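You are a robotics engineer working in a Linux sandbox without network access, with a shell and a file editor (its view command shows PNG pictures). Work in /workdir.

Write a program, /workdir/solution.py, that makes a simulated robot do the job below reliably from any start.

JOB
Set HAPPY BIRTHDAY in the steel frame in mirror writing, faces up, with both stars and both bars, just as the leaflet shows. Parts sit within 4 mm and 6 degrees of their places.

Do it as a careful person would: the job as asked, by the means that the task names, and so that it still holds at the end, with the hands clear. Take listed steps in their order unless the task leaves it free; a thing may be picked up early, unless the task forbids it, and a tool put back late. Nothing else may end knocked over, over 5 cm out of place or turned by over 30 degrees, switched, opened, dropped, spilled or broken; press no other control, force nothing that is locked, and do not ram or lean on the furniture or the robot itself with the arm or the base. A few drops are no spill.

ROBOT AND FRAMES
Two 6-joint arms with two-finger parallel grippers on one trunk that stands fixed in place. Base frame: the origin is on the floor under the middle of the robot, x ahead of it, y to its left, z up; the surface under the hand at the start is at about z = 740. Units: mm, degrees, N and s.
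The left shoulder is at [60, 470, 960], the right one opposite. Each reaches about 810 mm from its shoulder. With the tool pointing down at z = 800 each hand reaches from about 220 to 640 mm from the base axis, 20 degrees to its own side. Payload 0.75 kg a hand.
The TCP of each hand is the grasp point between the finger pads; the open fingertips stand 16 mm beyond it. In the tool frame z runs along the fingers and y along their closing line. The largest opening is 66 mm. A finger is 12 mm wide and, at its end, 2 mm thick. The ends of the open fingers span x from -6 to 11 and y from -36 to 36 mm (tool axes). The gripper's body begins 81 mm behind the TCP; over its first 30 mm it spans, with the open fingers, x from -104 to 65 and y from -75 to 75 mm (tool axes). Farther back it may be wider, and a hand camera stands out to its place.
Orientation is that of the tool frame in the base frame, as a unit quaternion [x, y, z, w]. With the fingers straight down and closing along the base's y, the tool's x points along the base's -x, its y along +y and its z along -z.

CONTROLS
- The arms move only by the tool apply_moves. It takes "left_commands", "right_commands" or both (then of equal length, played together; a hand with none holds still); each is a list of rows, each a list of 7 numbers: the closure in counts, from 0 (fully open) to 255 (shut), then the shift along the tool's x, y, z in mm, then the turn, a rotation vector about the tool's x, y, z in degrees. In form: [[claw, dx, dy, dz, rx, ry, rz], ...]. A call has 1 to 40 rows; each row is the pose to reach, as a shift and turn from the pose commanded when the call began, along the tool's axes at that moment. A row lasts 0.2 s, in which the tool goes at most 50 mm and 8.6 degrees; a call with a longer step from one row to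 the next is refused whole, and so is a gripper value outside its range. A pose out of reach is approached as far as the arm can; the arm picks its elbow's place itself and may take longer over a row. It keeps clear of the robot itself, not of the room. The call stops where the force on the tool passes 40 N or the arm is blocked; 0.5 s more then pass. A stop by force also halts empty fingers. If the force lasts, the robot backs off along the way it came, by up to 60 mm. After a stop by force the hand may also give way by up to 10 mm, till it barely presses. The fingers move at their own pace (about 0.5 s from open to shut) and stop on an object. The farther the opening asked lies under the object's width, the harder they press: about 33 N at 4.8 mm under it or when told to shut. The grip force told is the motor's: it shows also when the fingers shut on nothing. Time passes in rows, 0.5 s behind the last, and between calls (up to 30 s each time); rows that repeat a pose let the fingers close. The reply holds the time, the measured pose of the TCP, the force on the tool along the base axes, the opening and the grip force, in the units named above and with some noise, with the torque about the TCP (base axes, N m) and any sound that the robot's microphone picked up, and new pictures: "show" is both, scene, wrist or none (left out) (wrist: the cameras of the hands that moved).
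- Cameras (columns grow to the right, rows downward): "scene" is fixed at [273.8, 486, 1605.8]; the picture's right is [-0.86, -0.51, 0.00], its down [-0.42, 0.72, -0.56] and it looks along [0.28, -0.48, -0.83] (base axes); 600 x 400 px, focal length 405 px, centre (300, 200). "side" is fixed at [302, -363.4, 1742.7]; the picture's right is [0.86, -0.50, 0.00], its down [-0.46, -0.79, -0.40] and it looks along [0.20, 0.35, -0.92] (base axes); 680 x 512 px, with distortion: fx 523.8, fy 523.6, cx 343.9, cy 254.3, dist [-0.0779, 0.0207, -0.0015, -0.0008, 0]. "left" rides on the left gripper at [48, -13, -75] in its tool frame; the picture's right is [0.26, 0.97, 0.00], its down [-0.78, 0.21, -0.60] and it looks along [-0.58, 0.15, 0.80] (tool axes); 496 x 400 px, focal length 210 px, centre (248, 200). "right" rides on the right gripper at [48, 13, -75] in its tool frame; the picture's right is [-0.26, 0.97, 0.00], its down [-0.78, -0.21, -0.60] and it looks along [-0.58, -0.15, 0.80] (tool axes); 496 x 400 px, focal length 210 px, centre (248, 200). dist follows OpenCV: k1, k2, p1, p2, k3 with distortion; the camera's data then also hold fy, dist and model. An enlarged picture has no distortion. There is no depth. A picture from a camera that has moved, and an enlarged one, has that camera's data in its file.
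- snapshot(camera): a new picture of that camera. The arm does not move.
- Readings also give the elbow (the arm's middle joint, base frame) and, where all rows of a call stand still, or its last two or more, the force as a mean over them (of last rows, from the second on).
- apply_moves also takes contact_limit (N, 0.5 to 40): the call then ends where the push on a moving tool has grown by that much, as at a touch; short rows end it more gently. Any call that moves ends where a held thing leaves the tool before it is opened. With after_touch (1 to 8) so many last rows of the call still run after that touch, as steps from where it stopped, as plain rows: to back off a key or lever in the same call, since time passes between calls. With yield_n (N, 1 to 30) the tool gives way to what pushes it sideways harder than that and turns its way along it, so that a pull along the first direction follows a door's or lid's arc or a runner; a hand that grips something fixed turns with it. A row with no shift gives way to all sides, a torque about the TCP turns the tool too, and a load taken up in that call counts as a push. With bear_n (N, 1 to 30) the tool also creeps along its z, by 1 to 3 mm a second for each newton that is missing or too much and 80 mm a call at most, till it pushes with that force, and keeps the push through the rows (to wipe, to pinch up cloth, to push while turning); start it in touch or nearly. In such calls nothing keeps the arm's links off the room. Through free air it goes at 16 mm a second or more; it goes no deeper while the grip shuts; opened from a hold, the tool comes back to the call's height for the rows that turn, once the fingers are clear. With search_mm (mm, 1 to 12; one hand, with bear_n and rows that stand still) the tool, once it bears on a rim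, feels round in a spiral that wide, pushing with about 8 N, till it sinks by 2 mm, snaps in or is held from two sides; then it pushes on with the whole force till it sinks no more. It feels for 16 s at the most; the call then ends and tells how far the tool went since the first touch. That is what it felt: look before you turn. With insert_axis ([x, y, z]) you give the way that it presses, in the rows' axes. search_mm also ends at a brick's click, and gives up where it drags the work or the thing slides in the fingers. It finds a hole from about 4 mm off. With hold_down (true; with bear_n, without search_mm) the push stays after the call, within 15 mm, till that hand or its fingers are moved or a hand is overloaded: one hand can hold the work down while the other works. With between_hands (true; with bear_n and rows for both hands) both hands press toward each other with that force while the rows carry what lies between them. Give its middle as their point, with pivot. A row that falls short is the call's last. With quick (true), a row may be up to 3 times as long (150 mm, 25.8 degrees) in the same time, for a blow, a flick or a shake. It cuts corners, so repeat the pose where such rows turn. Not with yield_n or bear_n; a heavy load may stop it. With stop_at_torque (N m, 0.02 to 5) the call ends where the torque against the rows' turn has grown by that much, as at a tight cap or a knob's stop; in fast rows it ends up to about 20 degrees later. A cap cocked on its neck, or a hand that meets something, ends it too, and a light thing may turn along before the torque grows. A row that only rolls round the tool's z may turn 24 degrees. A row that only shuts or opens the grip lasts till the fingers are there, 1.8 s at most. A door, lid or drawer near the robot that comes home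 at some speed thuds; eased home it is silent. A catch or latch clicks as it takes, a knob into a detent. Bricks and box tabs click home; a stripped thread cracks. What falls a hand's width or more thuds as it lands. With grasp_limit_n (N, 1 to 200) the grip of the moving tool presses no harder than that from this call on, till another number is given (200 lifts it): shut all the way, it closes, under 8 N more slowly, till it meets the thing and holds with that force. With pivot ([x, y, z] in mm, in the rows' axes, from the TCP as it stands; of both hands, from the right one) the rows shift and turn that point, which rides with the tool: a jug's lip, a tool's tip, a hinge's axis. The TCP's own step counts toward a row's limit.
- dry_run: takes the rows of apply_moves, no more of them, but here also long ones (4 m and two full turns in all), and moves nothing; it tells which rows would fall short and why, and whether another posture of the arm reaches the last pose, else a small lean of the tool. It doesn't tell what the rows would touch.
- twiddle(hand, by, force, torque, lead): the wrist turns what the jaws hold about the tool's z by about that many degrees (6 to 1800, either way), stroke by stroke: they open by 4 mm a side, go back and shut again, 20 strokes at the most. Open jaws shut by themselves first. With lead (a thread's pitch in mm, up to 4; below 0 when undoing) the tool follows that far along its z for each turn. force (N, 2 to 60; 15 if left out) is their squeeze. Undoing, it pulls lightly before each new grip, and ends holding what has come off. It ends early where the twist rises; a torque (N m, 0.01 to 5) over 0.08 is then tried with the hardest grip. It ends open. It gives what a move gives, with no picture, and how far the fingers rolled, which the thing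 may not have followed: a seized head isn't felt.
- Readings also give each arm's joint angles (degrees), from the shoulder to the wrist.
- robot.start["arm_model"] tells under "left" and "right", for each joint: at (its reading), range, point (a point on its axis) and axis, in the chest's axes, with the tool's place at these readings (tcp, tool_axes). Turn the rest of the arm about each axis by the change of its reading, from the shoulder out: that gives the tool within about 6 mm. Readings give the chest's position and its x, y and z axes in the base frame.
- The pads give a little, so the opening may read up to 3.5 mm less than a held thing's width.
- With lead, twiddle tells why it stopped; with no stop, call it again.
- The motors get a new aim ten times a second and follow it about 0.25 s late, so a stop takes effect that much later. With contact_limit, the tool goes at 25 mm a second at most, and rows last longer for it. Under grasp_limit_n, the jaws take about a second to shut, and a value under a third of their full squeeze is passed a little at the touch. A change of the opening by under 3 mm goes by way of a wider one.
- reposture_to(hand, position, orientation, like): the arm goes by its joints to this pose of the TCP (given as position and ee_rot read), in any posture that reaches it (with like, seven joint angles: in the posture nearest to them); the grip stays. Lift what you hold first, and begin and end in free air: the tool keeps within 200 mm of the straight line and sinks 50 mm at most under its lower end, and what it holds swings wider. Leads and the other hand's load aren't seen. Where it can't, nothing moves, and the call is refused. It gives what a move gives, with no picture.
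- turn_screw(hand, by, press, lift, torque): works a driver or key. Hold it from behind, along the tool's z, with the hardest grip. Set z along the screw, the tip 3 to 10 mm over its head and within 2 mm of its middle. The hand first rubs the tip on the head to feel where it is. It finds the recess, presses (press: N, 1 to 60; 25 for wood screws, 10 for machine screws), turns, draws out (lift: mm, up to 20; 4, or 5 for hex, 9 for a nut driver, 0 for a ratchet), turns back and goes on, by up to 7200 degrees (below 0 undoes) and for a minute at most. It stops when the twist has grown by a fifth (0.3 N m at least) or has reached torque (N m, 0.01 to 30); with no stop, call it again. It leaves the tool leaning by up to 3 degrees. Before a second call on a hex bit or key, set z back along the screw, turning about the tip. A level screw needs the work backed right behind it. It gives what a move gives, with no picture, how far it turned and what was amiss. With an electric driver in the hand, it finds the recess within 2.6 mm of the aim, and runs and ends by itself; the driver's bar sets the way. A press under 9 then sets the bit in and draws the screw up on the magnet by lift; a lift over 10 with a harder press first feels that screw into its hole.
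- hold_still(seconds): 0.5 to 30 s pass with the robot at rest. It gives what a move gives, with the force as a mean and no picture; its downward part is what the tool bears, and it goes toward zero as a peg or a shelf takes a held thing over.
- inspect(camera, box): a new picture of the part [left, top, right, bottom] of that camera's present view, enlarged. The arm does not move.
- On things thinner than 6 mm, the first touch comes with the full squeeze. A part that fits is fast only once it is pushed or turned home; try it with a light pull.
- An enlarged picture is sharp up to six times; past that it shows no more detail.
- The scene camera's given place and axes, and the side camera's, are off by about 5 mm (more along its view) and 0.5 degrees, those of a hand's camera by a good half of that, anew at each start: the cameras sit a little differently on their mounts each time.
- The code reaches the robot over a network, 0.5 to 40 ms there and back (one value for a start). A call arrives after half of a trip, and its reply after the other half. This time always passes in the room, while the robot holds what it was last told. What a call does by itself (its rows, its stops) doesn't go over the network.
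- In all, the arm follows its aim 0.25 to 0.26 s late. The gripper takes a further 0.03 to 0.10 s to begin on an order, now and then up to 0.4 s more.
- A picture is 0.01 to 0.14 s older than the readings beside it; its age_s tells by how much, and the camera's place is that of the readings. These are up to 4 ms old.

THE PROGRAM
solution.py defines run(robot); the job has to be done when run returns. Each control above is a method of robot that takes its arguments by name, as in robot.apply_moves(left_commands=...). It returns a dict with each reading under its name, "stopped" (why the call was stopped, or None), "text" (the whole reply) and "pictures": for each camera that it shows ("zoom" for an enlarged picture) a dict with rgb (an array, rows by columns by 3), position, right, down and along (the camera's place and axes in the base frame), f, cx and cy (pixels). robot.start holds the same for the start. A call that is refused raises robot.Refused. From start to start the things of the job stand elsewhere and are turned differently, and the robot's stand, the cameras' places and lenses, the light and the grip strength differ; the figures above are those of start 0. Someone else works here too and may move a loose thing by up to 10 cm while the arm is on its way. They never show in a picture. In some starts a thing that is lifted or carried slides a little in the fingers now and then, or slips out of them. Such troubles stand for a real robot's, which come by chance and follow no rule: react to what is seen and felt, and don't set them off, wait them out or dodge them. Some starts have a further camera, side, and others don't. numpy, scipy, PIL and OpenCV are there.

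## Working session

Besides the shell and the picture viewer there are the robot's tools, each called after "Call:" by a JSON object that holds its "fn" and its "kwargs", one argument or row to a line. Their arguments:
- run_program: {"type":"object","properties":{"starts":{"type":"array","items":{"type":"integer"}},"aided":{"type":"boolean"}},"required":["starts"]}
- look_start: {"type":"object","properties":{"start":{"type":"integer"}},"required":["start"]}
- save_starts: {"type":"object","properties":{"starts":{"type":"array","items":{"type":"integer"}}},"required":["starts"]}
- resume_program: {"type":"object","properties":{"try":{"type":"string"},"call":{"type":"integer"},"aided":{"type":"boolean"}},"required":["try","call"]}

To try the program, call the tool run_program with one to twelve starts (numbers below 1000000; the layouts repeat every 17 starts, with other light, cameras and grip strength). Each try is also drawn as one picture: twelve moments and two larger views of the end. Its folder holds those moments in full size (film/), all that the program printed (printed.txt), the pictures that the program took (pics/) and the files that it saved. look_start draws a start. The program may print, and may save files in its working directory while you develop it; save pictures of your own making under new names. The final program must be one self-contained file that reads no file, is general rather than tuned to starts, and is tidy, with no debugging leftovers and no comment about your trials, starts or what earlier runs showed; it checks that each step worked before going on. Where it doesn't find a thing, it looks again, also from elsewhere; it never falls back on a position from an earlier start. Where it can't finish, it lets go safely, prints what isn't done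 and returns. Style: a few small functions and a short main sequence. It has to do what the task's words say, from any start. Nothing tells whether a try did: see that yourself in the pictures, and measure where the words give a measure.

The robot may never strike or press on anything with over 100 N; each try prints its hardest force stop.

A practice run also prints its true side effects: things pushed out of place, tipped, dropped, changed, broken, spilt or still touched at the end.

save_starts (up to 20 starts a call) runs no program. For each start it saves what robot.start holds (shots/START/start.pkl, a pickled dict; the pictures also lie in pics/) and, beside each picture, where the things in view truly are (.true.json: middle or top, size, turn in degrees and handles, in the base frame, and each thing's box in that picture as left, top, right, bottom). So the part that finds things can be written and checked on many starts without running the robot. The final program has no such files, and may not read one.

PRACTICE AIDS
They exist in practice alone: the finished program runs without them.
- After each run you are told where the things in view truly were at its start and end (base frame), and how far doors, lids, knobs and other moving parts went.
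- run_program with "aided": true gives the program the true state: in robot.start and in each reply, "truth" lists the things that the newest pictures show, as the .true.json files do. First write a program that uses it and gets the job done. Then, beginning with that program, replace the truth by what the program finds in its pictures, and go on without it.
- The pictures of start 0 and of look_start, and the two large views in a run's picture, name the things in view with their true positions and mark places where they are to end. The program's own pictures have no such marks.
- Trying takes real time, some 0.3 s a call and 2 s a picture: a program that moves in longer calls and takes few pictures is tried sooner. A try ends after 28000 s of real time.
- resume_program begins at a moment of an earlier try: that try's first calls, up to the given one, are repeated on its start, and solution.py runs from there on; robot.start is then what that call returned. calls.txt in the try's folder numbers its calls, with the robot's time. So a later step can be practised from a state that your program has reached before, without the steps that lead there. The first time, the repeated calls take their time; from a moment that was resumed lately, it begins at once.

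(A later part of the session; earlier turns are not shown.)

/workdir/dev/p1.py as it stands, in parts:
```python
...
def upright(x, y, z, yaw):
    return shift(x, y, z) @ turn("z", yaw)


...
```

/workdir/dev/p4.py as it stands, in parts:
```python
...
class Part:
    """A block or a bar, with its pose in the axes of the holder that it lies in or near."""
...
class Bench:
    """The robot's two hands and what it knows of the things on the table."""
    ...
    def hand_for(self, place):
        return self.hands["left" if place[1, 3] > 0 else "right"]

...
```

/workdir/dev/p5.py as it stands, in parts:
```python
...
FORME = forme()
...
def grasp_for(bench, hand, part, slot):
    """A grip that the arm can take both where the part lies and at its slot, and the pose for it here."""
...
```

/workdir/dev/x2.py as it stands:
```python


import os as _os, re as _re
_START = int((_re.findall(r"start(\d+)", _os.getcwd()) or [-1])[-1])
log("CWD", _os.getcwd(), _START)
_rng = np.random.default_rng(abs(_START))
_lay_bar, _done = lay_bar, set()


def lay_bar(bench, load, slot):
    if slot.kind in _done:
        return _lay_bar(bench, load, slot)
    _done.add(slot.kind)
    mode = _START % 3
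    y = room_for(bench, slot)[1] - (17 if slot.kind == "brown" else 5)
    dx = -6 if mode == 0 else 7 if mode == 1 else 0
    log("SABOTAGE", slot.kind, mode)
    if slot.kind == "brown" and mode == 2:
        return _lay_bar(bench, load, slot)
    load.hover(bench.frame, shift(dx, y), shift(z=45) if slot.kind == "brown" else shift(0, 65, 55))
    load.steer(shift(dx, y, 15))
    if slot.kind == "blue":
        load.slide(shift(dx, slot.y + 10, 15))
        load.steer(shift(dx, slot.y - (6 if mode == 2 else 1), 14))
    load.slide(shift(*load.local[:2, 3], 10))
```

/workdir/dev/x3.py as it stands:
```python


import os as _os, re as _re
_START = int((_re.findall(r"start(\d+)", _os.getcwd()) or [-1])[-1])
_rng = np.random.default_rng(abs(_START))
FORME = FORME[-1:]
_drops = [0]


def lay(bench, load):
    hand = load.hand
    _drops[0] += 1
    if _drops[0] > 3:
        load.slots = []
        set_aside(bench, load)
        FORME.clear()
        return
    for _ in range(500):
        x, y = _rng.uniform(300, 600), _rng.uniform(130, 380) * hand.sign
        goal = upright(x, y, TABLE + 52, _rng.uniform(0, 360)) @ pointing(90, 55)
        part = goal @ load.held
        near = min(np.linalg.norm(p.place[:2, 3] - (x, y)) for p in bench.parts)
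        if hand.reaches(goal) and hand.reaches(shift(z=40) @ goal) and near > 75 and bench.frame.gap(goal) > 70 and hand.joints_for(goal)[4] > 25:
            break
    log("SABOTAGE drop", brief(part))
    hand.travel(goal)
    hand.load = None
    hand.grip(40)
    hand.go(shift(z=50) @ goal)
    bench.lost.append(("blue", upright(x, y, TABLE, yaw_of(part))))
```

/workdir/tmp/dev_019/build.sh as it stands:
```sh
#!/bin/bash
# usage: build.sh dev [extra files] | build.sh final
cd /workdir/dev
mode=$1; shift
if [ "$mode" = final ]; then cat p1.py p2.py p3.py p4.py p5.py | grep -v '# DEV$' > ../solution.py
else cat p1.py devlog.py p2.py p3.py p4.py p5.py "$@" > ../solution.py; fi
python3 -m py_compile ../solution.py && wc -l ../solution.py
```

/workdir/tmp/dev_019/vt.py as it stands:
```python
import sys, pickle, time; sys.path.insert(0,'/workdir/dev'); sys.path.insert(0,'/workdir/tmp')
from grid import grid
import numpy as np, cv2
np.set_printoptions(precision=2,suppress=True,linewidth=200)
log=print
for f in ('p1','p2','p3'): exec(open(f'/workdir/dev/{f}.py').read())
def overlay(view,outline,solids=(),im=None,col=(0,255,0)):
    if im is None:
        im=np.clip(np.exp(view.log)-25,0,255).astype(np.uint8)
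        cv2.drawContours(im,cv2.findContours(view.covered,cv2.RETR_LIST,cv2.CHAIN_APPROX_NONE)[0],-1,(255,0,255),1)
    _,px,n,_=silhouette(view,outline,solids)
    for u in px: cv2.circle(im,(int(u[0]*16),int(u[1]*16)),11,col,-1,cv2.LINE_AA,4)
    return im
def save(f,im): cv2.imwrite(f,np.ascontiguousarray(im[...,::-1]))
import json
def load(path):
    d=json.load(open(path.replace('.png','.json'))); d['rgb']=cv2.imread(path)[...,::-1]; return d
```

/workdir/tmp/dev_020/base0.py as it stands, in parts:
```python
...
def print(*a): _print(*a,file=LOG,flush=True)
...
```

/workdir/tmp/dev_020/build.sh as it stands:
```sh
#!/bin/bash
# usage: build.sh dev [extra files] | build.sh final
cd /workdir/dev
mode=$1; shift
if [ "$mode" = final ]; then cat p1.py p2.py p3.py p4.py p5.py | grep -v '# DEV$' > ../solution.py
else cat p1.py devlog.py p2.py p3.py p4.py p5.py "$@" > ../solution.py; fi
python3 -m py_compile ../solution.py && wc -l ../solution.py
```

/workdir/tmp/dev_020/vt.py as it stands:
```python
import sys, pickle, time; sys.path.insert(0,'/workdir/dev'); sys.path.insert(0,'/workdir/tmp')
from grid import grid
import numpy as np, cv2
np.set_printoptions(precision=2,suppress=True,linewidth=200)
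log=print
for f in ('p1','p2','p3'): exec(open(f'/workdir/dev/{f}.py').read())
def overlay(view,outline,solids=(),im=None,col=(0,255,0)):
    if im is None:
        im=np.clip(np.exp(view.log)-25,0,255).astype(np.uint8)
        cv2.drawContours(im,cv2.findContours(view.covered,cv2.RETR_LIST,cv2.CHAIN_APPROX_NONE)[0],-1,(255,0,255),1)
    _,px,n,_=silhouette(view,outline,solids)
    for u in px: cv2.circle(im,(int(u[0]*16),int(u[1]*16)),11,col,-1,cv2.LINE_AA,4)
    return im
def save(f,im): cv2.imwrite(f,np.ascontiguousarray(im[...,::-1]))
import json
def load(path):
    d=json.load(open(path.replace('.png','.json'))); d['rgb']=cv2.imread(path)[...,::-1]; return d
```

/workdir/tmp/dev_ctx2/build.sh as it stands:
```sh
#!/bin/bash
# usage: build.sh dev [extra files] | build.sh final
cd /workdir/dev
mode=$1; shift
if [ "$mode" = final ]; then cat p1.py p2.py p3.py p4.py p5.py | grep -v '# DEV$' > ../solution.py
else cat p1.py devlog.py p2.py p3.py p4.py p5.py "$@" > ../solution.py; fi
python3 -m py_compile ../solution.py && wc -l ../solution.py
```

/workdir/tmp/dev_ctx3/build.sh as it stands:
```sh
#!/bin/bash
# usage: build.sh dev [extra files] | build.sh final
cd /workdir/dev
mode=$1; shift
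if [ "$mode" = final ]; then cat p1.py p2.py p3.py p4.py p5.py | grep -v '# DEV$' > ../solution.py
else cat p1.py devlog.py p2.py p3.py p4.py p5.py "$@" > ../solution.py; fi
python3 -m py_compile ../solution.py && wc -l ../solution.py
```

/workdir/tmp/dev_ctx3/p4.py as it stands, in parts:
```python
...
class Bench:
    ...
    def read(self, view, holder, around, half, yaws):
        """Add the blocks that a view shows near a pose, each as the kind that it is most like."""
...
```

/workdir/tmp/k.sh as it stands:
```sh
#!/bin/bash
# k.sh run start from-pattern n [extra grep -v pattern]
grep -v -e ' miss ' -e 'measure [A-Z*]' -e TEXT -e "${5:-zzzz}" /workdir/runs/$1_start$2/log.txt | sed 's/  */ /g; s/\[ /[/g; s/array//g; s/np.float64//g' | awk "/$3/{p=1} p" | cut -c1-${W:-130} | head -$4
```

```bash
cd /workdir; for s in 1 3 4 5; do echo == $s;  tmp/k.sh 023 $s SABO 400 align | grep -e SABO -e FOUND -e 'grasp f' -e 'gripped' -e TROU -e STOP -e LOST -e MISS | uniq | cut -c1-110; done
```

```text
== 1
SABOTAGE drop [593.12 -191.66 783.61 -64.73 -0. 152.4 ]
 FOUND fallen [618.16 -178.96 742.07 -0.03 6.4 -13.37]
TROUBLE the fallen lies out of reach
== 3
SABOTAGE drop [307.83 -195.17 784.86 -67.14 -0. -71.54]
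 FOUND fallen [332.08 -196.71 743.25 -0. 2.04 -72.36]
grasp fallen [348.46 -195.03 749.39 179.84 -28.01 -162.59] [38.48 47.88 -9.71 11.45 81.09 16.64]
gripped fallen 12.8 [0. 0.76 0.44 -0.14 -0. 0. ] t 101.7
gripped blue 12.9 [0. 1.31 0.86 0.08 -0. 0. ] t 129.9
SABOTAGE drop [482.96 -134.92 783.98 -65.08 -0. 155.93]
 FOUND fallen [467.8 -152.92 742.13 0. -2.33 153.89]
grasp fallen [461.89 -166.06 743.14 -179.28 -28.01 64.18] [29.88 37.8 11.23 40.87 25.25 110.88]
TROUBLE the fingers do not get down to the fallen
grasp fallen [463.23 -164.14 743.21 -179.56 -28.01 64.31] [29.98 37.94 11.01 40.72 25.14 111. ]
TROUBLE the fingers do not get down to the fallen
grasp fallen [463.65 -163.33 743.4 -179.59 -28.01 64.44] [30.02 37.91 10.97 40.61 25.11 111.01]
TROUBLE the fingers do not get down to the fallen
grasp fallen [464.51 -162.33 743.21 -179.63 -28.01 64.22] [30.03 37.99 10.9 40.55 25.06 111.1 ]
TROUBLE the fingers do not get down to the fallen
grasp fallen [464.68 -162.14 743.21 -179.59 -28.01 64.16] [30.01 37.96 10.96 40.65 25.06 111.02]
TROUBLE the fingers do not get down to the fallen
grasp fallen [465.81 -160.73 743.5 -179.49 -28.01 63.94] [30.04 37.96 10.86 40.27 25.26 111.39]
gripped fallen 13.2 [0. -1.89 2.33 -0.2 0. 0. ] t 221.3
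gripped blue 13.3 [-0. -0.14 0.02 -0.05 0. -0. ] t 249.1
SABOTAGE drop [332.11 -208.93 782.97 -64.95 -0. -173.97]
 FOUND fallen [331.62 -232.26 737.55 -0. -0.41 -173.83]
grasp fallen [333.27 -241.63 745.42 179.02 -28. 96.9 ] [23.11 25.43 38.22 56.63 32.54 55.73]
gripped fallen 13.0 [0. 0.46 0.45 0.16 0. 0. ] t 272.4
gripped blue 13.1 [-0. -0.97 0.5 -0.13 0. 0. ] t 299.7
== 4
SABOTAGE drop [337.81 -268.03 784.45 -68.93 0. 135.54]
 FOUND blue [330.06 -266. 739.37 -0.87 1.14 -147.81]
gripped blue 12.8 [0. 0.12 1.06 0.1 0. 0. ] t 152.7
SABOTAGE drop [334.05 -276.6 782.82 -65.1 -0. -106.25]
 FOUND fallen [340.62 -281.97 740.96 0. 2.62 -107.98]
grasp fallen [357.21 -286.31 750.81 175.54 -28. 162.92] [18.79 35.82 13.7 23.39 63.84 22.17]
gripped fallen 13.0 [0. 0.58 0.31 -0.06 0. 0. ] t 178.7
gripped blue 13.2 [0. 0.51 0.08 -0.25 0. -0. ] t 209.7
SABOTAGE drop [345.97 -305.63 783.47 -64.75 0. -82.57]
 FOUND fallen [369.54 -304.68 742.33 -0. 2.51 -83.02]
grasp fallen [384.73 -302.9 746.88 -179.96 -28.04 -173.43] [22.07 42.61 0.3 9.04 74.58 11.06]
gripped fallen 13.2 [0. -0.79 0.15 -0.18 -0. -0. ] t 242.1
gripped blue 12.9 [0. 0.1 0.2 0.06 0. -0. ] t 269.2
== 5
SABOTAGE drop [496.71 -127.91 784.27 -68.74 -0. -159.99]
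 FOUND fallen [509.09 -135.86 738.55 0. -2.36 -160.2 ]
grasp fallen [514.66 -150.17 741.34 -179.29 -28. 109.65] [25.01 54.23 -23.14 31.43 61.22 79.21]
gripped fallen 13.0 [0. 0.69 -0.46 -0.09 -0. -0. ] t 138.7
gripped blue 13.0 [-0. -0.24 0.12 0.18 -0. 0. ] t 161.8
SABOTAGE drop [388.92 -367.45 782.91 -65.18 -0. 23.12]
 FOUND fallen [385.22 -354.52 748.3 0.01 -7.24 28.51]
grasp fallen [375.93 -339.19 754.15 -172.61 -27.71 -65.62] [40.93 25.05 37.34 -51.7 37.94 -31.29]
gripped fallen 13.1 [0. 1.31 0.96 0.13 -0. -0. ] t 203.3
gripped blue 13.1 [-0. -0.67 -0.05 -0.08 0. 0. ] t 226.2
SABOTAGE drop [511.85 -111.62 782.51 -64.92 -0. -178.79]
 FOUND fallen [517.32 -125.16 739.83 0.01 -3.45 -178.66]
grasp fallen [517.91 -140.31 742.47 -178.8 -28.01 91.31] [26.61 49.85 -13.98 34.54 48.26 93.01]
gripped fallen 12.9 [0. -1.13 0.14 -0. 0. -0. ] t 251.3
gripped blue 13.1 [-0. -0.24 -0.58 -0.27 0. -0. ] t 275.1
```

```bash
cd /workdir; cat > tmp/r1.py <<'EOF'
exec(open('/workdir/dev/vt.py').read())
def show(*a, **k): pass
def log(*a): pass
exec(open('/workdir/dev/p4.py').read()); exec(open('/workdir/dev/p5.py').read())
class R: start=pickle.load(open(sorted(__import__('glob').glob('/workdir/shots/*/start.pkl'))[0],'rb'))
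b=Bench(R); b.frame.place=upright(330,-20,750,-95)
for kind,slot in (('fallen',FORME[-1]),('blue',FORME[-1]),('brown',FORME[7]),('Y',FORME[-2]),('*',FORME[0])):
    print(kind)
    for x in (680,620,540,420,300,240):
        row=[]
        for y in (430,300,170,40,-40,-170,-300,-430):
            n=0
            for yaw in range(0,360,30):
                p=Part(kind,b.frame,upright(x,y,745,yaw))
                try: grasp_for(b,b.hand_for(p.place),p,slot); n+=1
                except OutOfReach: pass
            row.append(f'{n:3d}')
        print(x,*row)
EOF
python3 tmp/r1.py
```

```text
fallen
680  12  12   5   0   0   5  12  12
620  12  12  12   3   3  12  12  12
540  12  12  12   7   7  12  12  12
420  12  12  12  12  12  12  12  12
300  12  12  12  12  12  12  12  12
240  12  12  12  12  12  12  12  12
blue
680  12  12   5   0   0   5  12  12
620  12  12  12   0   0  12  12  12
540  12  12  12   9   9  12  12  12
420  12  12  12  12  12  12  12  12
300  12  12  12  12  12  12  12  12
240  12  12  12  12  12  12  12  12
brown
680  12   8   5   0   0   9  12  12
620  12  12   8   3   3  12  12  12
540  12  12  12   7  12  12  12  12
420  12  12  12  12  12  12  12  12
300  12  12  12  12  12  12  12  12
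240  12  12  12  12  12  12  12  12
Y
680  12  12  10   0   0   5  11  12
620  12  12  12   6   3  10  12  12
540  12  12  12  12   7  12  12  12
420  12  12  12  12  12  12  12  12
300  12  12  12  12  12  12  12  12
240  12  12  12  12  12  12  12  12
*
680  12  12  10   0   0   5  10  12
620  12  12  12   6   3  10  12  12
540  12  12  12  12   7  12  12  12
420  12  12  12  12  12  12  12  12
300  12  12  12  12  12  12  12  12
240  12  12  12  12  12  12  12  12
```

```bash
cd /workdir; sed -i 's/slot.y - (6 if mode == 2 else 1)/slot.y - (7.5 if mode == 2 else 1)/' dev/x2.py; dev/build.sh dev x2.py
```

```text
1486 ../solution.py
```

Call:
{"fn": "run_program", "kwargs": {
  "starts": [8,11,14,17]
}}

```text
start 8: the program ran to its end; ended at 606 s after 381 calls; force stops 0; side effects: none; picture: runs/024_start8/film.png
truly, at the start (base frame, mm): steel type frame middle [529.0, -68.0, 751.0], turned -99.0 degrees; star ornament middle [470.0, -268.0, 760.0], turned -82.0 degrees; wood letter h middle [536.0, 108.0, 760.0], turned -85.0 degrees; wood letter a middle [586.0, 253.0, 760.0], turned -85.0 degrees; wood letter p middle [593.0, -251.0, 760.0], turned -82.0 degrees; wood letter p middle [602.0, -320.0, 760.0], turned -82.0 degrees; wood letter y middle [541.0, -329.0, 760.0], turned -82.0 degrees; star ornament middle [480.0, -337.0, 760.0], turned -82.0 degrees; wood letter b middle [597.0, 113.0, 760.0], turned -85.0 degrees; wood letter i middle [468.0, 173.0, 760.0], turned -85.0 degrees; wood letter r middle [612.0, -390.0, 760.0], turned -82.0 degrees; wood letter t middle [531.0, -260.0, 760.0], turned -82.0 degrees; wood letter h middle [462.0, 243.0, 760.0], turned -85.0 degrees; wood letter d middle [524.0, 248.0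, 760.0], turned -85.0 degrees; wood letter a middle [592.0, 183.0, 760.0], turned -85.0 degrees; wood letter y middle [551.0, -398.0, 760.0], turned -82.0 degrees
truly, at the end (base frame, mm): steel type frame middle [311.0, -56.0, 751.0], turned -99.0 degrees; star ornament middle [353.0, 3.0, 761.0], turned -99.0 degrees; wood letter h middle [300.0, -53.0, 761.0], turned -99.0 degrees; wood letter a middle [306.0, -13.0, 761.0], turned -99.0 degrees; wood letter p middle [346.0, -43.0, 761.0], turned -99.0 degrees; wood letter p middle [343.0, -61.0, 761.0], turned -99.0 degrees; wood letter y middle [349.0, -23.0, 761.0], turned -99.0 degrees; star ornament middle [333.0, -125.0, 761.0], turned -99.0 degrees; wood letter b middle [289.0, -123.0, 761.0], turned -99.0 degrees; wood letter i middle [292.0, -108.0, 761.0], turned -99.0 degrees; wood letter r middle [294.0, -91.0, 761.0], turned -99.0 degrees; wood letter t middle [297.0, -72.0, 761.0], turned -99.0 degrees; wood letter h middle [337.0, -100.0, 761.0], turned -99.0 degrees; wood letter d middle [303.0, -33.0, 761.0], turned -99.0 degrees; wood letter a middle [340.0, -79.0, 761.0], turned -99.0 degrees; wood letter y middle [310.0, 10.0, 761.0], turned -99.0 degrees

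start 11: the program ran to its end; ended at 720 s after 440 calls; force stops 0; side effects: none; picture: runs/024_start11/film.png
truly, at the start (base frame, mm): steel type frame middle [560.0, -41.0, 751.0], turned -63.0 degrees; star ornament middle [478.0, -222.0, 760.0], turned -89.0 degrees; wood letter h middle [526.0, 144.0, 760.0], turned -92.0 degrees; wood letter a middle [594.0, 281.0, 760.0], turned -92.0 degrees; wood letter p middle [602.0, -220.0, 760.0], turned -89.0 degrees; wood letter p middle [604.0, -290.0, 760.0], turned -89.0 degrees; wood letter y middle [542.0, -291.0, 760.0], turned -89.0 degrees; star ornament middle [480.0, -292.0, 760.0], turned -89.0 degrees; wood letter b middle [588.0, 141.0, 760.0], turned -92.0 degrees; wood letter i middle [467.0, 216.0, 760.0], turned -92.0 degrees; wood letter r middle [605.0, -359.0, 760.0], turned -89.0 degrees; wood letter t middle [540.0, -221.0, 760.0], turned -89.0 degrees; wood letter h middle [470.0, 286.0, 760.0], turned -92.0 degrees; wood letter d middle [532.0, 283.0, 760.0], turned -92.0 degrees; wood letter a middle [591.0, 211.0, 760.0], turned -92.0 degrees; wood letter y middle [543.0, -361.0, 760.0], turned -89.0 degrees
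truly, at the end (base frame, mm): steel type frame middle [325.0, -52.0, 751.0], turned -96.0 degrees; star ornament middle [364.0, 10.0, 761.0], turned -96.0 degrees; wood letter h middle [315.0, -49.0, 761.0], turned -96.0 degrees; wood letter a middle [318.0, -8.0, 761.0], turned -96.0 degrees; wood letter p middle [359.0, -37.0, 761.0], turned -96.0 degrees; wood letter p middle [358.0, -54.0, 761.0], turned -96.0 degrees; wood letter y middle [361.0, -16.0, 761.0], turned -96.0 degrees; star ornament middle [351.0, -119.0, 761.0], turned -96.0 degrees; wood letter b middle [308.0, -119.0, 761.0], turned -96.0 degrees; wood letter i middle [309.0, -104.0, 761.0], turned -96.0 degrees; wood letter r middle [311.0, -87.0, 761.0], turned -96.0 degrees; wood letter t middle [313.0, -67.0, 761.0], turned -96.0 degrees; wood letter h middle [354.0, -94.0, 761.0], turned -96.0 degrees; wood letter d middle [317.0, -28.0, 761.0], turned -96.0 degrees; wood letter a middle [356.0, -73.0, 761.0], turned -96.0 degrees; wood letter y middle [321.0, 15.0, 761.0], turned -96.0 degrees

start 14: the program ran to its end; ended at 797 s after 508 calls; force stops 0; side effects: none; picture: runs/024_start14/film.png
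truly, at the start (base frame, mm): steel type frame middle [560.0, -65.0, 751.0], turned -108.0 degrees; star ornament middle [469.0, -249.0, 760.0], turned -92.0 degrees; wood letter h middle [539.0, 134.0, 760.0], turned -89.0 degrees; wood letter a middle [600.0, 275.0, 760.0], turned -89.0 degrees; wood letter p middle [593.0, -253.0, 760.0], turned -92.0 degrees; wood letter p middle [591.0, -323.0, 760.0], turned -92.0 degrees; wood letter y middle [529.0, -321.0, 760.0], turned -92.0 degrees; star ornament middle [467.0, -319.0, 760.0], turned -92.0 degrees; wood letter b middle [601.0, 135.0, 760.0], turned -89.0 degrees; wood letter i middle [476.0, 204.0, 760.0], turned -89.0 degrees; wood letter r middle [589.0, -393.0, 760.0], turned -92.0 degrees; wood letter t middle [531.0, -251.0, 760.0], turned -92.0 degrees; wood letter h middle [476.0, 274.0, 760.0], turned -89.0 degrees; wood letter d middle [538.0, 274.0, 760.0], turned -89.0 degrees; wood letter a middle [600.0, 205.0, 760.0], turned -89.0 degrees; wood letter y middle [527.0, -391.0, 760.0], turned -92.0 degrees
truly, at the end (base frame, mm): steel type frame middle [316.0, -40.0, 751.0], turned -97.0 degrees; star ornament middle [356.0, 20.0, 761.0], turned -97.0 degrees; wood letter h middle [305.0, -37.0, 761.0], turned -97.0 degrees; wood letter a middle [310.0, 4.0, 761.0], turned -97.0 degrees; wood letter p middle [350.0, -26.0, 761.0], turned -97.0 degrees; wood letter p middle [348.0, -44.0, 761.0], turned -97.0 degrees; wood letter y middle [353.0, -5.0, 761.0], turned -97.0 degrees; star ornament middle [340.0, -108.0, 761.0], turned -97.0 degrees; wood letter b middle [296.0, -107.0, 761.0], turned -97.0 degrees; wood letter i middle [298.0, -92.0, 761.0], turned -97.0 degrees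; wood letter r middle [300.0, -75.0, 761.0], turned -97.0 degrees; wood letter t middle [303.0, -55.0, 761.0], turned -97.0 degrees; wood letter h middle [343.0, -83.0, 761.0], turned -97.0 degrees; wood letter d middle [308.0, -16.0, 761.0], turned -97.0 degrees; wood letter a middle [346.0, -62.0, 761.0], turned -97.0 degrees; wood letter y middle [313.0, 26.0, 761.0], turned -97.0 degrees
Not done: the frame was not found. Not in place: blue

start 17: the program ran to its end; ended at 728 s after 441 calls; force stops 0; side effects: none; picture: runs/024_start17/film.png
truly, at the start (base frame, mm): steel type frame middle [589.0, -50.0, 751.0], turned -60.0 degrees; star ornament middle [463.0, -283.0, 760.0], turned -83.0 degrees; wood letter h middle [521.0, 166.0, 760.0], turned -94.0 degrees; wood letter a middle [593.0, 301.0, 760.0], turned -94.0 degrees; wood letter p middle [586.0, -267.0, 760.0], turned -83.0 degrees; wood letter p middle [595.0, -337.0, 760.0], turned -83.0 degrees; wood letter y middle [533.0, -344.0, 760.0], turned -83.0 degrees; star ornament middle [472.0, -352.0, 760.0], turned -83.0 degrees; wood letter b middle [582.0, 161.0, 760.0], turned -94.0 degrees; wood letter i middle [464.0, 241.0, 760.0], turned -94.0 degrees; wood letter r middle [604.0, -406.0, 760.0], turned -83.0 degrees; wood letter t middle [525.0, -275.0, 760.0], turned -83.0 degrees; wood letter h middle [469.0, 310.0, 760.0], turned -94.0 degrees; wood letter d middle [531.0, 306.0, 760.0], turned -94.0 degrees; wood letter a middle [588.0, 231.0, 760.0], turned -94.0 degrees; wood letter y middle [542.0, -414.0, 760.0], turned -83.0 degrees
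truly, at the end (base frame, mm): steel type frame middle [326.0, 10.0, 751.0], turned -90.0 degrees; star ornament middle [358.0, 76.0, 761.0], turned -90.0 degrees; wood letter h middle [315.0, 13.0, 761.0], turned -90.0 degrees; wood letter a middle [358.0, -8.0, 761.0], turned -90.0 degrees; wood letter p middle [358.0, 29.0, 761.0], turned -90.0 degrees; wood letter p middle [358.0, 11.0, 761.0], turned -90.0 degrees; wood letter y middle [358.0, 50.0, 761.0], turned -90.0 degrees; star ornament middle [359.0, -54.0, 761.0], turned -90.0 degrees; wood letter b middle [315.0, -59.0, 761.0], turned -90.0 degrees; wood letter i middle [315.0, -43.0, 761.0], turned -90.0 degrees; wood letter r middle [315.0, -26.0, 761.0], turned -90.0 degrees; wood letter t middle [315.0, -6.0, 761.0], turned -90.0 degrees; wood letter h middle [358.0, -29.0, 761.0], turned -90.0 degrees; wood letter d middle [315.0, 33.0, 761.0], turned -90.0 degrees; wood letter a middle [315.0, 53.0, 761.0], turned -90.0 degrees; wood letter y middle [314.0, 76.0, 761.0], turned -90.0 degrees
```

```bash
cd /workdir; ls; ls runs | tail -20; wc -l dev/*.py; cat dev/build.sh; cat tmp/k.sh
```

```text
__pycache__
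dev
pics
runs
shots
solution.py
start0
tmp
020_start18
020_start20
020_start21
020_start6
021_start15
021_start16
021_start17
021_start20
022_start1
022_start2
022_start3
022_start4
023_start1
023_start3
023_start4
023_start5
024_start11
024_start14
024_start17
024_start8
  111 dev/ba.py
   58 dev/base0.py
   39 dev/devlog.py
  269 dev/p1.py
  171 dev/p2.py
  226 dev/p3.py
  308 dev/p4.py
  448 dev/p5.py
   24 dev/tools.py
   17 dev/vt.py
    1 dev/x1.py
   25 dev/x2.py
   30 dev/x3.py
 1727 total
#!/bin/bash
# usage: build.sh dev [extra files] | build.sh final
cd /workdir/dev
mode=$1; shift
if [ "$mode" = final ]; then cat p1.py p2.py p3.py p4.py p5.py | grep -v '# DEV$' > ../solution.py
else cat p1.py devlog.py p2.py p3.py p4.py p5.py "$@" > ../solution.py; fi
python3 -m py_compile ../solution.py && wc -l ../solution.py
#!/bin/bash
# k.sh run start from-pattern n [extra grep -v pattern]
grep -v -e ' miss ' -e 'measure [A-Z*]' -e TEXT -e "${5:-zzzz}" /workdir/runs/$1_start$2/log.txt | sed 's/  */ /g; s/\[ /[/g; s/array//g; s/np.float64//g' | awk "/$3/{p=1} p" | cut -c1-${W:-130} | head -$4
```

```bash
cd /workdir; cat dev/p1*.py dev/p2*.py
```

```text
"""Set HAPPY BIRTHDAY in the steel frame, in the order of the leaflet.

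The frame is drawn to where both arms reach it. Each part is then found with a hand camera,
carried over, brought up against its neighbour and lowered along it. The arms' readings are
only good to some millimetres and degrees, so every look also corrects the hand's pose
against the type case or the frame. Units: mm and degrees. A thing's own axes: x to the right,
y away from the reader, z up from the middle of its underside.
"""
import itertools
from collections import Counter, namedtuple
from contextlib import suppress
from functools import lru_cache

import cv2
import numpy as np
from scipy.ndimage import maximum_filter1d
from scipy.spatial.distance import cdist
from scipy.spatial.transform import Rotation

TABLE = 740.0
CASE_FLOOR, FRAME_FLOOR = TABLE + 8, TABLE + 10
INNER_X, INNER_Y, WALL, WALL_HEIGHT = 78.65, 45.1, 15.0, 13.0
DEPTH, BODY, RELIEF = 25.2, 20.0, 3.0
WIDTHS = {"A": 20.5, "B": 18.4, "D": 19.6, "E": 15.5, "H": 21.5, "I": 12.1, "N": 23.3, "P": 17.6,
          "R": 22.4, "T": 16.4, "Y": 24.3, "*": 26.9}
SIZES = {kind: (width, DEPTH, BODY) for kind, width in WIDTHS.items()}
SIZES.update(brown=(155.3, 17.7, 13.2), blue=(155.3, 19.4, 12.0))
SIZES["fallen"] = (155.3, 12.0, 19.4)  # the blue bar on its side, with its knob towards y
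KNOB_TOP, KNOB_RADIUS = 34.0, 6.7

# Weights on log red, green and blue in which a thing stands out from what lies round it.
INK = (-2.0, 0.0, 1.2)
RED = (3.0, -3.0, 0.0)
BLUE = (-1.0, 0.0, 1.0)
WOOD = (1.5, 0.0, -1.5)
STEEL = (-1.5, -2.5, 3.0)
DARK = (-0.3, -0.4, -0.3)
BAR_COLOURS = {"brown": RED, "blue": BLUE, "fallen": BLUE}


class Trouble(Exception):
    """A step that could not be done."""


class OutOfReach(Trouble):
    """A pose that the arm cannot take."""


# ---------------------------------------------------------------- poses

def pose(position=(0, 0, 0), rotation=np.eye(3)):
    result = np.eye(4)
    result[:3, :3], result[:3, 3] = rotation, position
    return result


def shift(x=0.0, y=0.0, z=0.0):
    return pose((x, y, z))


def turn(axes, *angles):
    return pose(rotation=Rotation.from_euler(axes, angles if len(angles) > 1 else angles[0], degrees=True).as_matrix())


def twist(vector):
    """The pose for a shift and a rotation vector."""
    return pose(vector[:3], Rotation.from_rotvec(vector[3:], degrees=True).as_matrix())


def untwist(motion):
    return np.r_[motion[:3, 3], Rotation.from_matrix(motion[:3, :3]).as_rotvec(degrees=True)]


def inverse(place):
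    return pose(-place[:3, :3].T @ place[:3, 3], place[:3, :3].T)


def carry(place, points):
    return np.asarray(points, float) @ place[:3, :3].T + place[:3, 3]


def upright(x, y, z, yaw):
    return shift(x, y, z) @ turn("z", yaw)


def yaw_of(place):
    return np.degrees(np.arctan2(place[1, 0], place[0, 0]))


def lean_of(place):
    return np.degrees(np.arccos(np.clip(place[2, 2], -1, 1)))


def wrap(angle, period=360):
    return (angle + period / 2) % period - period / 2


def difference(goal, place):
    """The shift and the turn, along the base axes, that take place to goal."""
    return untwist(pose(goal[:3, 3] - place[:3, 3], goal[:3, :3] @ place[:3, :3].T))


def moved(place, step):
    """The pose after a shift and a turn about its own origin, along the base axes."""
    return pose(place[:3, 3] + step[:3], twist(step)[:3, :3] @ place[:3, :3])


# ---------------------------------------------------------------- shapes
# An outline has a row for each point on an edge: place (3), outward normal (3), direction of
# the edge (3), height of the side wall under it (1) and the colour weights of the thing (3).

def edge(start, end, outward, drop, colour, spacing=2.5):
    start, end = np.asarray(start, float), np.asarray(end, float)
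    length = np.linalg.norm(end - start)
    count = max(2, int(length / spacing))
    points = start + np.outer((np.arange(count) + 0.5) / count, end - start)
    return np.c_[points, np.tile(np.r_[outward, (end - start) / length, drop, colour], (count, 1))]


def rectangle(left, right, near, far, top, drop, colour, hollow=False, spacing=2.5):
    corners = np.array([(left, near, top), (right, near, top), (right, far, top), (left, far, top)])[::-1 if hollow else 1]
    sides = np.roll(corners, -1, axis=0) - corners
    normals = np.cross(sides, (0, 0, 1)) / np.linalg.norm(sides, axis=1, keepdims=True)
    return np.vstack([edge(a, a + side, normal, drop, colour, spacing) for a, side, normal in zip(corners, sides, normals)])


def placed(outline, place):
    rotation = place[:3, :3].T
    return np.c_[carry(place, outline[:, :3]), outline[:, 3:6] @ rotation, outline[:, 6:9] @ rotation, outline[:, 9:]]


def bowl(stem, left, top, bottom, radius):
    """The middle line of a stroke that runs from a stem round to the left and back."""
    quarter = np.radians(np.arange(90, 181, 10))
    arc = radius * np.c_[1 + np.cos(quarter), np.sin(quarter) - 1]
    return [(stem, top), *(arc + (left, top)), *(arc[::-1] * (1, -1) + (left, bottom)), (stem, bottom)]


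def stem(x):
    return [(x, -13), (x, 13)]


def beam(y, left=-13, right=13):
    return [(left, y), (right, y)]


STROKES = {
    "A": [[(-8.3, -13), (0, 11), (8.3, -13)], beam(-4, -5, 5)],
    "B": [stem(6), bowl(6, -5.15, 9.25, 0.5, 4.37), bowl(6, -6, 0.5, -9.25, 4.87)],
    "D": [stem(6.6), bowl(6.6, -6.6, 9.25, -9.25, 6.1)],
    "E": [stem(4.55), beam(9.25), beam(-9.25), beam(0, -2.2)],
    "H": [stem(-7.55), stem(7.55), beam(0.2)],
    "I": [stem(0), beam(9.25), beam(-9.25)],
    "N": [stem(-8.5), stem(8.5), [(-8, -11), (8, 11)]],
    "P": [stem(5.55), bowl(5.55, -5.6, 9.25, -1.05, 5.15)],
    "R": [stem(8), bowl(8, -6.95, 9.25, -0.5, 4.87), [(0, -0.5), (-8.8, -13)]],
    "T": [stem(0), beam(9.25)],
    "Y": [[(-10, 13), (0, -0.6), (10, 13)], [(0, -0.6), (0, -13)]],
}


@lru_cache(None)
def glyph(kind):
    """The raised face of a block as a mask of 32 by 32 mm, at 10 px a mm."""
    def pixels(points):
        return np.int32(np.round((np.array(points) * (10, -10) + 159.5) * 16))

    mask = np.zeros((320, 320), np.uint8)
    if kind == "*":
        angles, radii = np.radians(90 + 36 * np.arange(10)), np.tile([10.85, 4.93], 5)
        return cv2.fillPoly(mask, [pixels(np.c_[radii * np.cos(angles), radii * np.sin(angles) - 0.7])], 1, shift=4)
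    cv2.polylines(mask, [pixels(stroke) for stroke in STROKES[kind]], False, 1, 34, shift=4)
    along = abs(np.arange(320) - 159.5) / 10
    return mask * np.uint8(np.outer(along < 11, along < WIDTHS[kind] / 2 - 1.45))


@lru_cache(None)
def glyph_outline(kind):
    rows = []
    for contour in cv2.findContours(glyph(kind), cv2.RETR_LIST, cv2.CHAIN_APPROX_NONE)[0]:
        corners = (cv2.approxPolyDP(contour, 1.5, True)[:, 0] - 159.5) / (10, -10)
        for start, end in zip(corners, np.roll(corners, -1, axis=0)):
            length = np.linalg.norm(end - start)
            if length > 1.5:
                outward = (end[1] - start[1]) / length, (start[0] - end[0]) / length, 0
                rows.append(edge((*start, BODY + RELIEF), (*end, BODY + RELIEF), outward, RELIEF,
                                 RED if kind == "*" else INK, spacing=1.2))
    return np.vstack(rows)


def body_outline(kind, spacing=2.5):
    width, depth, height = SIZES[kind]
    colour = BAR_COLOURS.get(kind, WOOD)
    return rectangle(-width / 2, width / 2, -depth / 2, depth / 2, height, height, colour, spacing=spacing)


def ends_outline(kind):
    outline = body_outline(kind, spacing=0.6)
    return outline[outline[:, 3] != 0]


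def bar_outline(kind):
    return np.vstack([body_outline(kind), ends_outline(kind)])


def knob_outline(kind):
    length = KNOB_TOP - SIZES["blue"][2]
    if kind == "fallen":
        _, y, z = np.array(SIZES[kind]) / 2
        return np.vstack([edge((x, y, z), (x, y + length, z), (np.sign(x), 0, 0), 0, WOOD, 0.7)
                          for x in (-KNOB_RADIUS, KNOB_RADIUS)])
    rim = edge((KNOB_RADIUS, -1, KNOB_TOP), (KNOB_RADIUS, 1, KNOB_TOP), (1, 0, 0), length, WOOD)
    return np.vstack([placed(rim, turn("z", angle)) for angle in range(0, 360, 12)])


def part_outline(kind):
    if kind in WIDTHS:
        return glyph_outline(kind)
    return bar_outline(kind) if kind == "brown" else np.vstack([bar_outline(kind), knob_outline(kind)])


def case_outline():
    """The compartments of a type case: their floors are lighter than the dividers round them."""
    columns, rows = [(-111.3, -37), (-33, 33), (37, 111.3)], [(2, 60), (-60, -2), (-127.2, -64)]
    cells = [(*column, *row) for column in columns for row in rows] + [(-111.3, 111.3, 64, 125.6)]
    outline = np.vstack([rectangle(*cell, 3.0, 3.0, RED, hollow=True, spacing=6) for cell in cells])
    rim = (abs(outline[:, 0]) > 111) | (abs(outline[:, 1]) > 125.5)
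    outline[rim, 2] = outline[rim, 9] = 7.2
    return outline


def rim_outline():
    return rectangle(-115, 115, -130.8, 129.2, 7.2, 15.2, WOOD, spacing=5)


def frame_outline():
    x, y = INNER_X, INNER_Y
    return np.vstack([rectangle(-x, x, -y, y, WALL_HEIGHT, WALL_HEIGHT, STEEL, hollow=True),
                      rectangle(-x - WALL, x + WALL, -y - WALL, y + WALL, WALL_HEIGHT, WALL_HEIGHT, STEEL)])


def solid(kind, place):
    """A part as a box that hides what lies behind it: its pose and two opposite corners."""
    width, depth, height = SIZES[kind]
    return place, np.array([-width / 2, -depth / 2, 0]), np.array([width / 2, depth / 2, height])


def walls(frame):
    x, y, top = INNER_X, INNER_Y, WALL_HEIGHT
    spans = [(-x - WALL, -y, -x, y), (x, -y, x + WALL, y), (-x, -y - WALL, x, -y), (-x, y, x, y + WALL)]
    return [(frame, np.array([a, b, 0]), np.array([c, d, top])) for a, b, c, d in spans]


def fingertip_outline(opening):
    """The edges of both fingers near their ends, from the point midway between the tips."""
    rows = []
    for side in (-1, 1):
        y = side * opening / 2
        rows += [edge((5, y, 0), (-5, y, 0), (0, -side * 0.5, 1), 0, DARK, 0.7),
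                 edge((-5, y, 0), (-9.6, y, -22), (-1, -side * 0.5, 0), 0, DARK, 1.5),
                 edge((5, y + side * 1.4, 0), (8.4, y + side * 10.6, -22), (0.5, side * 0.2, 0.5), 0, DARK, 1.5)]
    return np.vstack(rows)


FINGER = np.array([(x, y, z) for z, xs, ys in [(0, (-5, 5), (0, 1.5)), (-45, (-15, 12), (0, 21)), (-66, (-42, 22), (0, 32)),
                                             (-80, (-104, 22), (0, 45))]
                   for x in xs for y in ys], float)


# ---------------------------------------------------------------- seeing

class View:
    """A picture with the pose of its camera and a mask of the pixels that the fingers cover."""

    def __init__(self, picture, correction=np.eye(4)):
        axes = np.stack([picture["right"], picture["down"], picture["along"]], axis=1)
        self.eye = correction @ pose(picture["position"], Rotation.from_matrix(axes).as_matrix())
        self.focal, self.centre = picture["f"], np.array([picture["cx"], picture["cy"]]) - 0.5
        rgb = np.float32(picture["rgb"])
        if picture.get("dist") is not None:
            lens = np.array([[self.focal, 0, self.centre[0]], [0, self.focal, self.centre[1]], [0, 0, 1]])
            rgb = cv2.undistort(rgb, lens, np.asarray(picture["dist"], float))
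        self.log = np.log(cv2.GaussianBlur(rgb, (0, 0), 0.8) + 25)
        self.covered = np.zeros(rgb.shape[:2], np.uint8)

    def pixels(self, points):
        local = carry(inverse(self.eye), points)
        return local[..., :2] / np.maximum(local[..., 2:], 1.0) * self.focal + self.centre

    def cover(self, points):
        hull = cv2.convexHull(np.int32(self.pixels(points)))
        cv2.fillConvexPoly(self.covered, hull, 1)
        cv2.polylines(self.covered, [hull], True, 1, 7)

    def shows(self, pixels):
        covered = cv2.remap(self.covered, np.float32(pixels), None, cv2.INTER_NEAREST, borderValue=1)
        return covered == 0

    def sample(self, pixels):
        return cv2.remap(self.log, np.float32(pixels), None, cv2.INTER_LINEAR, borderMode=cv2.BORDER_REPLICATE)

    def plan(self, place, half, scale):
        """The xy plane of a pose as seen from straight above, and where the picture shows it."""
        steps = (np.arange(2 * int(half * scale)) + 0.5) / scale - int(half * scale) / scale
        x, y = np.meshgrid(steps, -steps)
        pixels = self.pixels(carry(place, np.stack([x, y, 0 * x], axis=-1)))
        return self.sample(pixels), self.shows(pixels)


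def hidden(points, eye, solids):
    """Which points have a box between them and the camera."""
    result = np.zeros(len(points), bool)
    for place, low, high in solids:
        local = carry(inverse(place), points)
        rays = carry(inverse(place), eye) - local + 1e-9
        first, second = (low + 0.2 - local) / rays, (high - 0.2 - local) / rays
        enter, leave = np.minimum(first, second).max(axis=1), np.maximum(first, second).min(axis=1)
        result |= (enter < leave) & (leave > 0)
    return result


def contour(outline, eye):
    """Where a thing ends as seen from eye: at the foot of the side walls that face it, else at their top."""
    facing = np.sum(outline[:, 3:6] * (eye - outline[:, :3]), axis=1) > 0
    return outline[:, :3] + np.cross(outline[:, 6:9], outline[:, 3:6]) * (facing * outline[:, 9])[:, None]


def silhouette(view, outline, solids):
    """The visible points of an outline: places, pixels, outward normals in the picture, colours."""
    eye = view.eye[:3, 3]
    points = contour(outline, eye)
    pixels = view.pixels(points)
    along = view.pixels(points + outline[:, 6:9]) - pixels
    normals = along[:, ::-1] * (1, -1) / np.maximum(np.linalg.norm(along, axis=1, keepdims=True), 1e-6)
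    normals *= np.sign(np.sum(normals * (view.pixels(points + outline[:, 3:6]) - pixels), axis=1, keepdims=True))
    seen = view.shows(pixels[None])[0] & ~hidden(points + 0.5 * outline[:, 3:6], eye, solids)
    return points[seen], pixels[seen], normals[seen], outline[seen, 10:]


def edges_near(view, pixels, normals, colours, reach):
    """Across each point: how clear an edge of its colour lies at each pixel, and exactly where."""
    steps = np.arange(-reach - 2, reach + 3)
    across = pixels[:, None] + normals[:, None] * steps[:, None]
    along = (normals[:, ::-1] * (1, -1))[:, None]
    level = np.einsum("ijk,ik->ij", sum(view.sample(across + along * k) for k in (-1.5, 0, 1.5)) / 3, colours)
    fall = level[:, :-2] - level[:, 2:]
    before, middle, after = fall[:, :-2], fall[:, 1:-1], fall[:, 2:]
    peak = (middle > before) & (middle >= after) & (middle > 0.03) & view.shows(across[:, 2:-2])
    offsets = steps[2:-2] + peak * 0.5 * (before - after) / np.minimum(before - 2 * middle + after, -1e-6)
    return peak * middle ** 2 / (middle ** 2 + 0.15 ** 2), offsets


def best_guess(clearness, slopes, free):
    """The motion, in units of its spread, that lays most points on edges, by a narrowing random search."""
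    random, reach = np.random.default_rng(0), clearness.shape[1] // 2
    mean, cover, rows = np.zeros(6), np.diag(free * 1.3 ** 2), np.arange(len(slopes))
    for count in (3000, 800, 600, 400, 400):
        guesses = random.multivariate_normal(mean, cover, count)
        tolerance = np.sqrt(np.mean(np.sum(slopes @ cover * slopes, axis=1))) / 4
        blunt = maximum_filter1d(clearness, 2 * int(tolerance + 1) + 1, axis=1)
        scores = blunt[rows, np.clip(np.rint(guesses @ slopes.T).astype(int) + reach, 0, 2 * reach)].mean(axis=1)
        best = guesses[np.argsort(0.004 * np.sum(guesses ** 2, axis=1) - scores)[:20]]
        mean, cover = best[:8].mean(axis=0), 1.2 * np.cov(best.T) + 0.03 * cover
    return mean


def fit(view, outline, pivot, spread, solids=()):
    """Lay an outline on its edges in a picture.

    spread tells how far off it may be, as a shift and a turn in the axes of pivot. Returns the
    motion that brings it there and the share of its visible points that then lie on an edge.
    """
    spread, state, share = np.asarray(spread, float), np.zeros(6), 0.0
    for stage in range(4):
        motion = pivot @ twist(state * spread) @ inverse(pivot)
        points, pixels, normals, colours = silhouette(view, placed(outline, motion), solids)
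        if len(points) < 20:
            return np.eye(4), 0.0
        nudges = [pivot @ twist((state + step) * spread) @ inverse(motion @ pivot) for step in 0.01 * np.eye(6)]
        slopes = np.stack([np.sum((view.pixels(carry(m, points)) - pixels) * normals, axis=1) for m in nudges], 1) * 100
        doubt = np.sqrt(np.mean(np.sum(slopes ** 2, axis=1)))
        reach = int(np.clip(3.5 * doubt, 6, 120)) if stage == 0 else 8
        clearness, offsets = edges_near(view, pixels, normals, colours, reach)
        some = slice(None, None, 1 + len(points) // 400)
        step = best_guess(clearness[some], slopes[some], spread > 0) if stage == 0 else np.zeros(6)
        for blur in [(3, 2), (3, 2.2, 1.6), (1.6, 1.2), (1.1, 1.0, 0.9)][stage]:
            weights = clearness * np.exp(-0.5 * ((offsets - (slopes @ step)[:, None]) / blur) ** 2)
            total = weights.sum(axis=1)
            trust = slopes.T * total / (total + 0.15) / 2.0 ** 2
            targets = np.sum(weights * offsets, axis=1) / np.maximum(total, 1e-9)
            step = np.linalg.solve(trust @ slopes + np.eye(6), trust @ targets - state)
        state += step
        share = np.mean(np.any((clearness > 0.15) & (abs(offsets - (slopes @ step)[:, None]) < 1.6), axis=1))
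    return pivot @ twist(state * spread) @ inverse(pivot), share


def search(view, outline, around, half, yaws, scale, count=1):
    """The likeliest poses of a thing that stands within half of around, each with its score."""
    top, eye = outline[:, 2].max(), carry(inverse(around), view.eye[:3, 3])
    margin = int(np.linalg.norm(outline[:, :2], axis=1).max() * scale + 2 * outline[:, 9].max() * scale + 2)
    image, shown = view.plan(around @ shift(z=top), (int(half * scale) + margin + 0.01) / scale, scale)
    level = image @ np.float32(outline[0, 10:])
    fall = np.dstack([-cv2.Sobel(level, -1, 1, 0), cv2.Sobel(level, -1, 0, 1)]) / 4
    fall *= (cv2.erode(np.uint8(shown), None) / np.hypot(np.linalg.norm(fall, axis=2), 0.2))[..., None]
    scores = []
    for yaw in yaws:
        turned = placed(outline, turn("z", yaw))
        points = contour(turned, eye)
        flat = points[:, :2] + (eye - points)[:, :2] * (top - points[:, 2:]) / (eye[2] - points[:, 2:])
        cells = np.clip(np.rint(flat * (scale, -scale)).astype(int) + margin, 0, 2 * margin)
        template = np.zeros((2 * margin + 1, 2 * margin + 1, 2), np.float32)
        np.add.at(template, (cells[:, 1], cells[:, 0]), turned[:, 3:5] / len(cells))
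        scores.append(cv2.matchTemplate(fall, template, cv2.TM_CCORR))
    best, which, found = np.max(scores, axis=0), np.argmax(scores, axis=0), []
    for _ in range(count):
        _, score, _, (column, row) = cv2.minMaxLoc(best)
        x, y = (np.array([column, row]) + 0.5 - len(best) / 2) / (scale, -scale)
        found.append((around @ upright(x, y, 0, yaws[which[row, column]]), score))
        cv2.circle(best, (column, row), int(0.6 * margin), -1, -1)
    return found


def likeness(view, kind, place):
    """How well the face of a block at this pose matches the glyph of a kind, from -1 to 1."""
    image, shown = view.plan(place @ shift(z=BODY + RELIEF), 16, 2)
    along = abs(np.arange(64) - 31.5) / 2
    face = shown & np.outer(along < DEPTH / 2 - 0.5, along < WIDTHS[kind] / 2 - 0.5)
    model = cv2.GaussianBlur(cv2.resize(np.float32(glyph(kind)), (64, 64), interpolation=cv2.INTER_AREA), (0, 0), 1)
    level = image @ np.float32(RED if kind == "*" else INK)
    if face.sum() < 1.8 * DEPTH * WIDTHS[kind] or level[face].std() < 0.05:
        return 0.0
    return np.corrcoef(level[face], model[face])[0, 1]


def coloured(view, kind, points):
    """Which points show the colour of a bar, as against the picture as a whole."""
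    weights = np.float32(BAR_COLOURS[kind])
    return view.sample(view.pixels(points)[None])[0] @ weights > np.median(view.log @ weights) + 0.5
```

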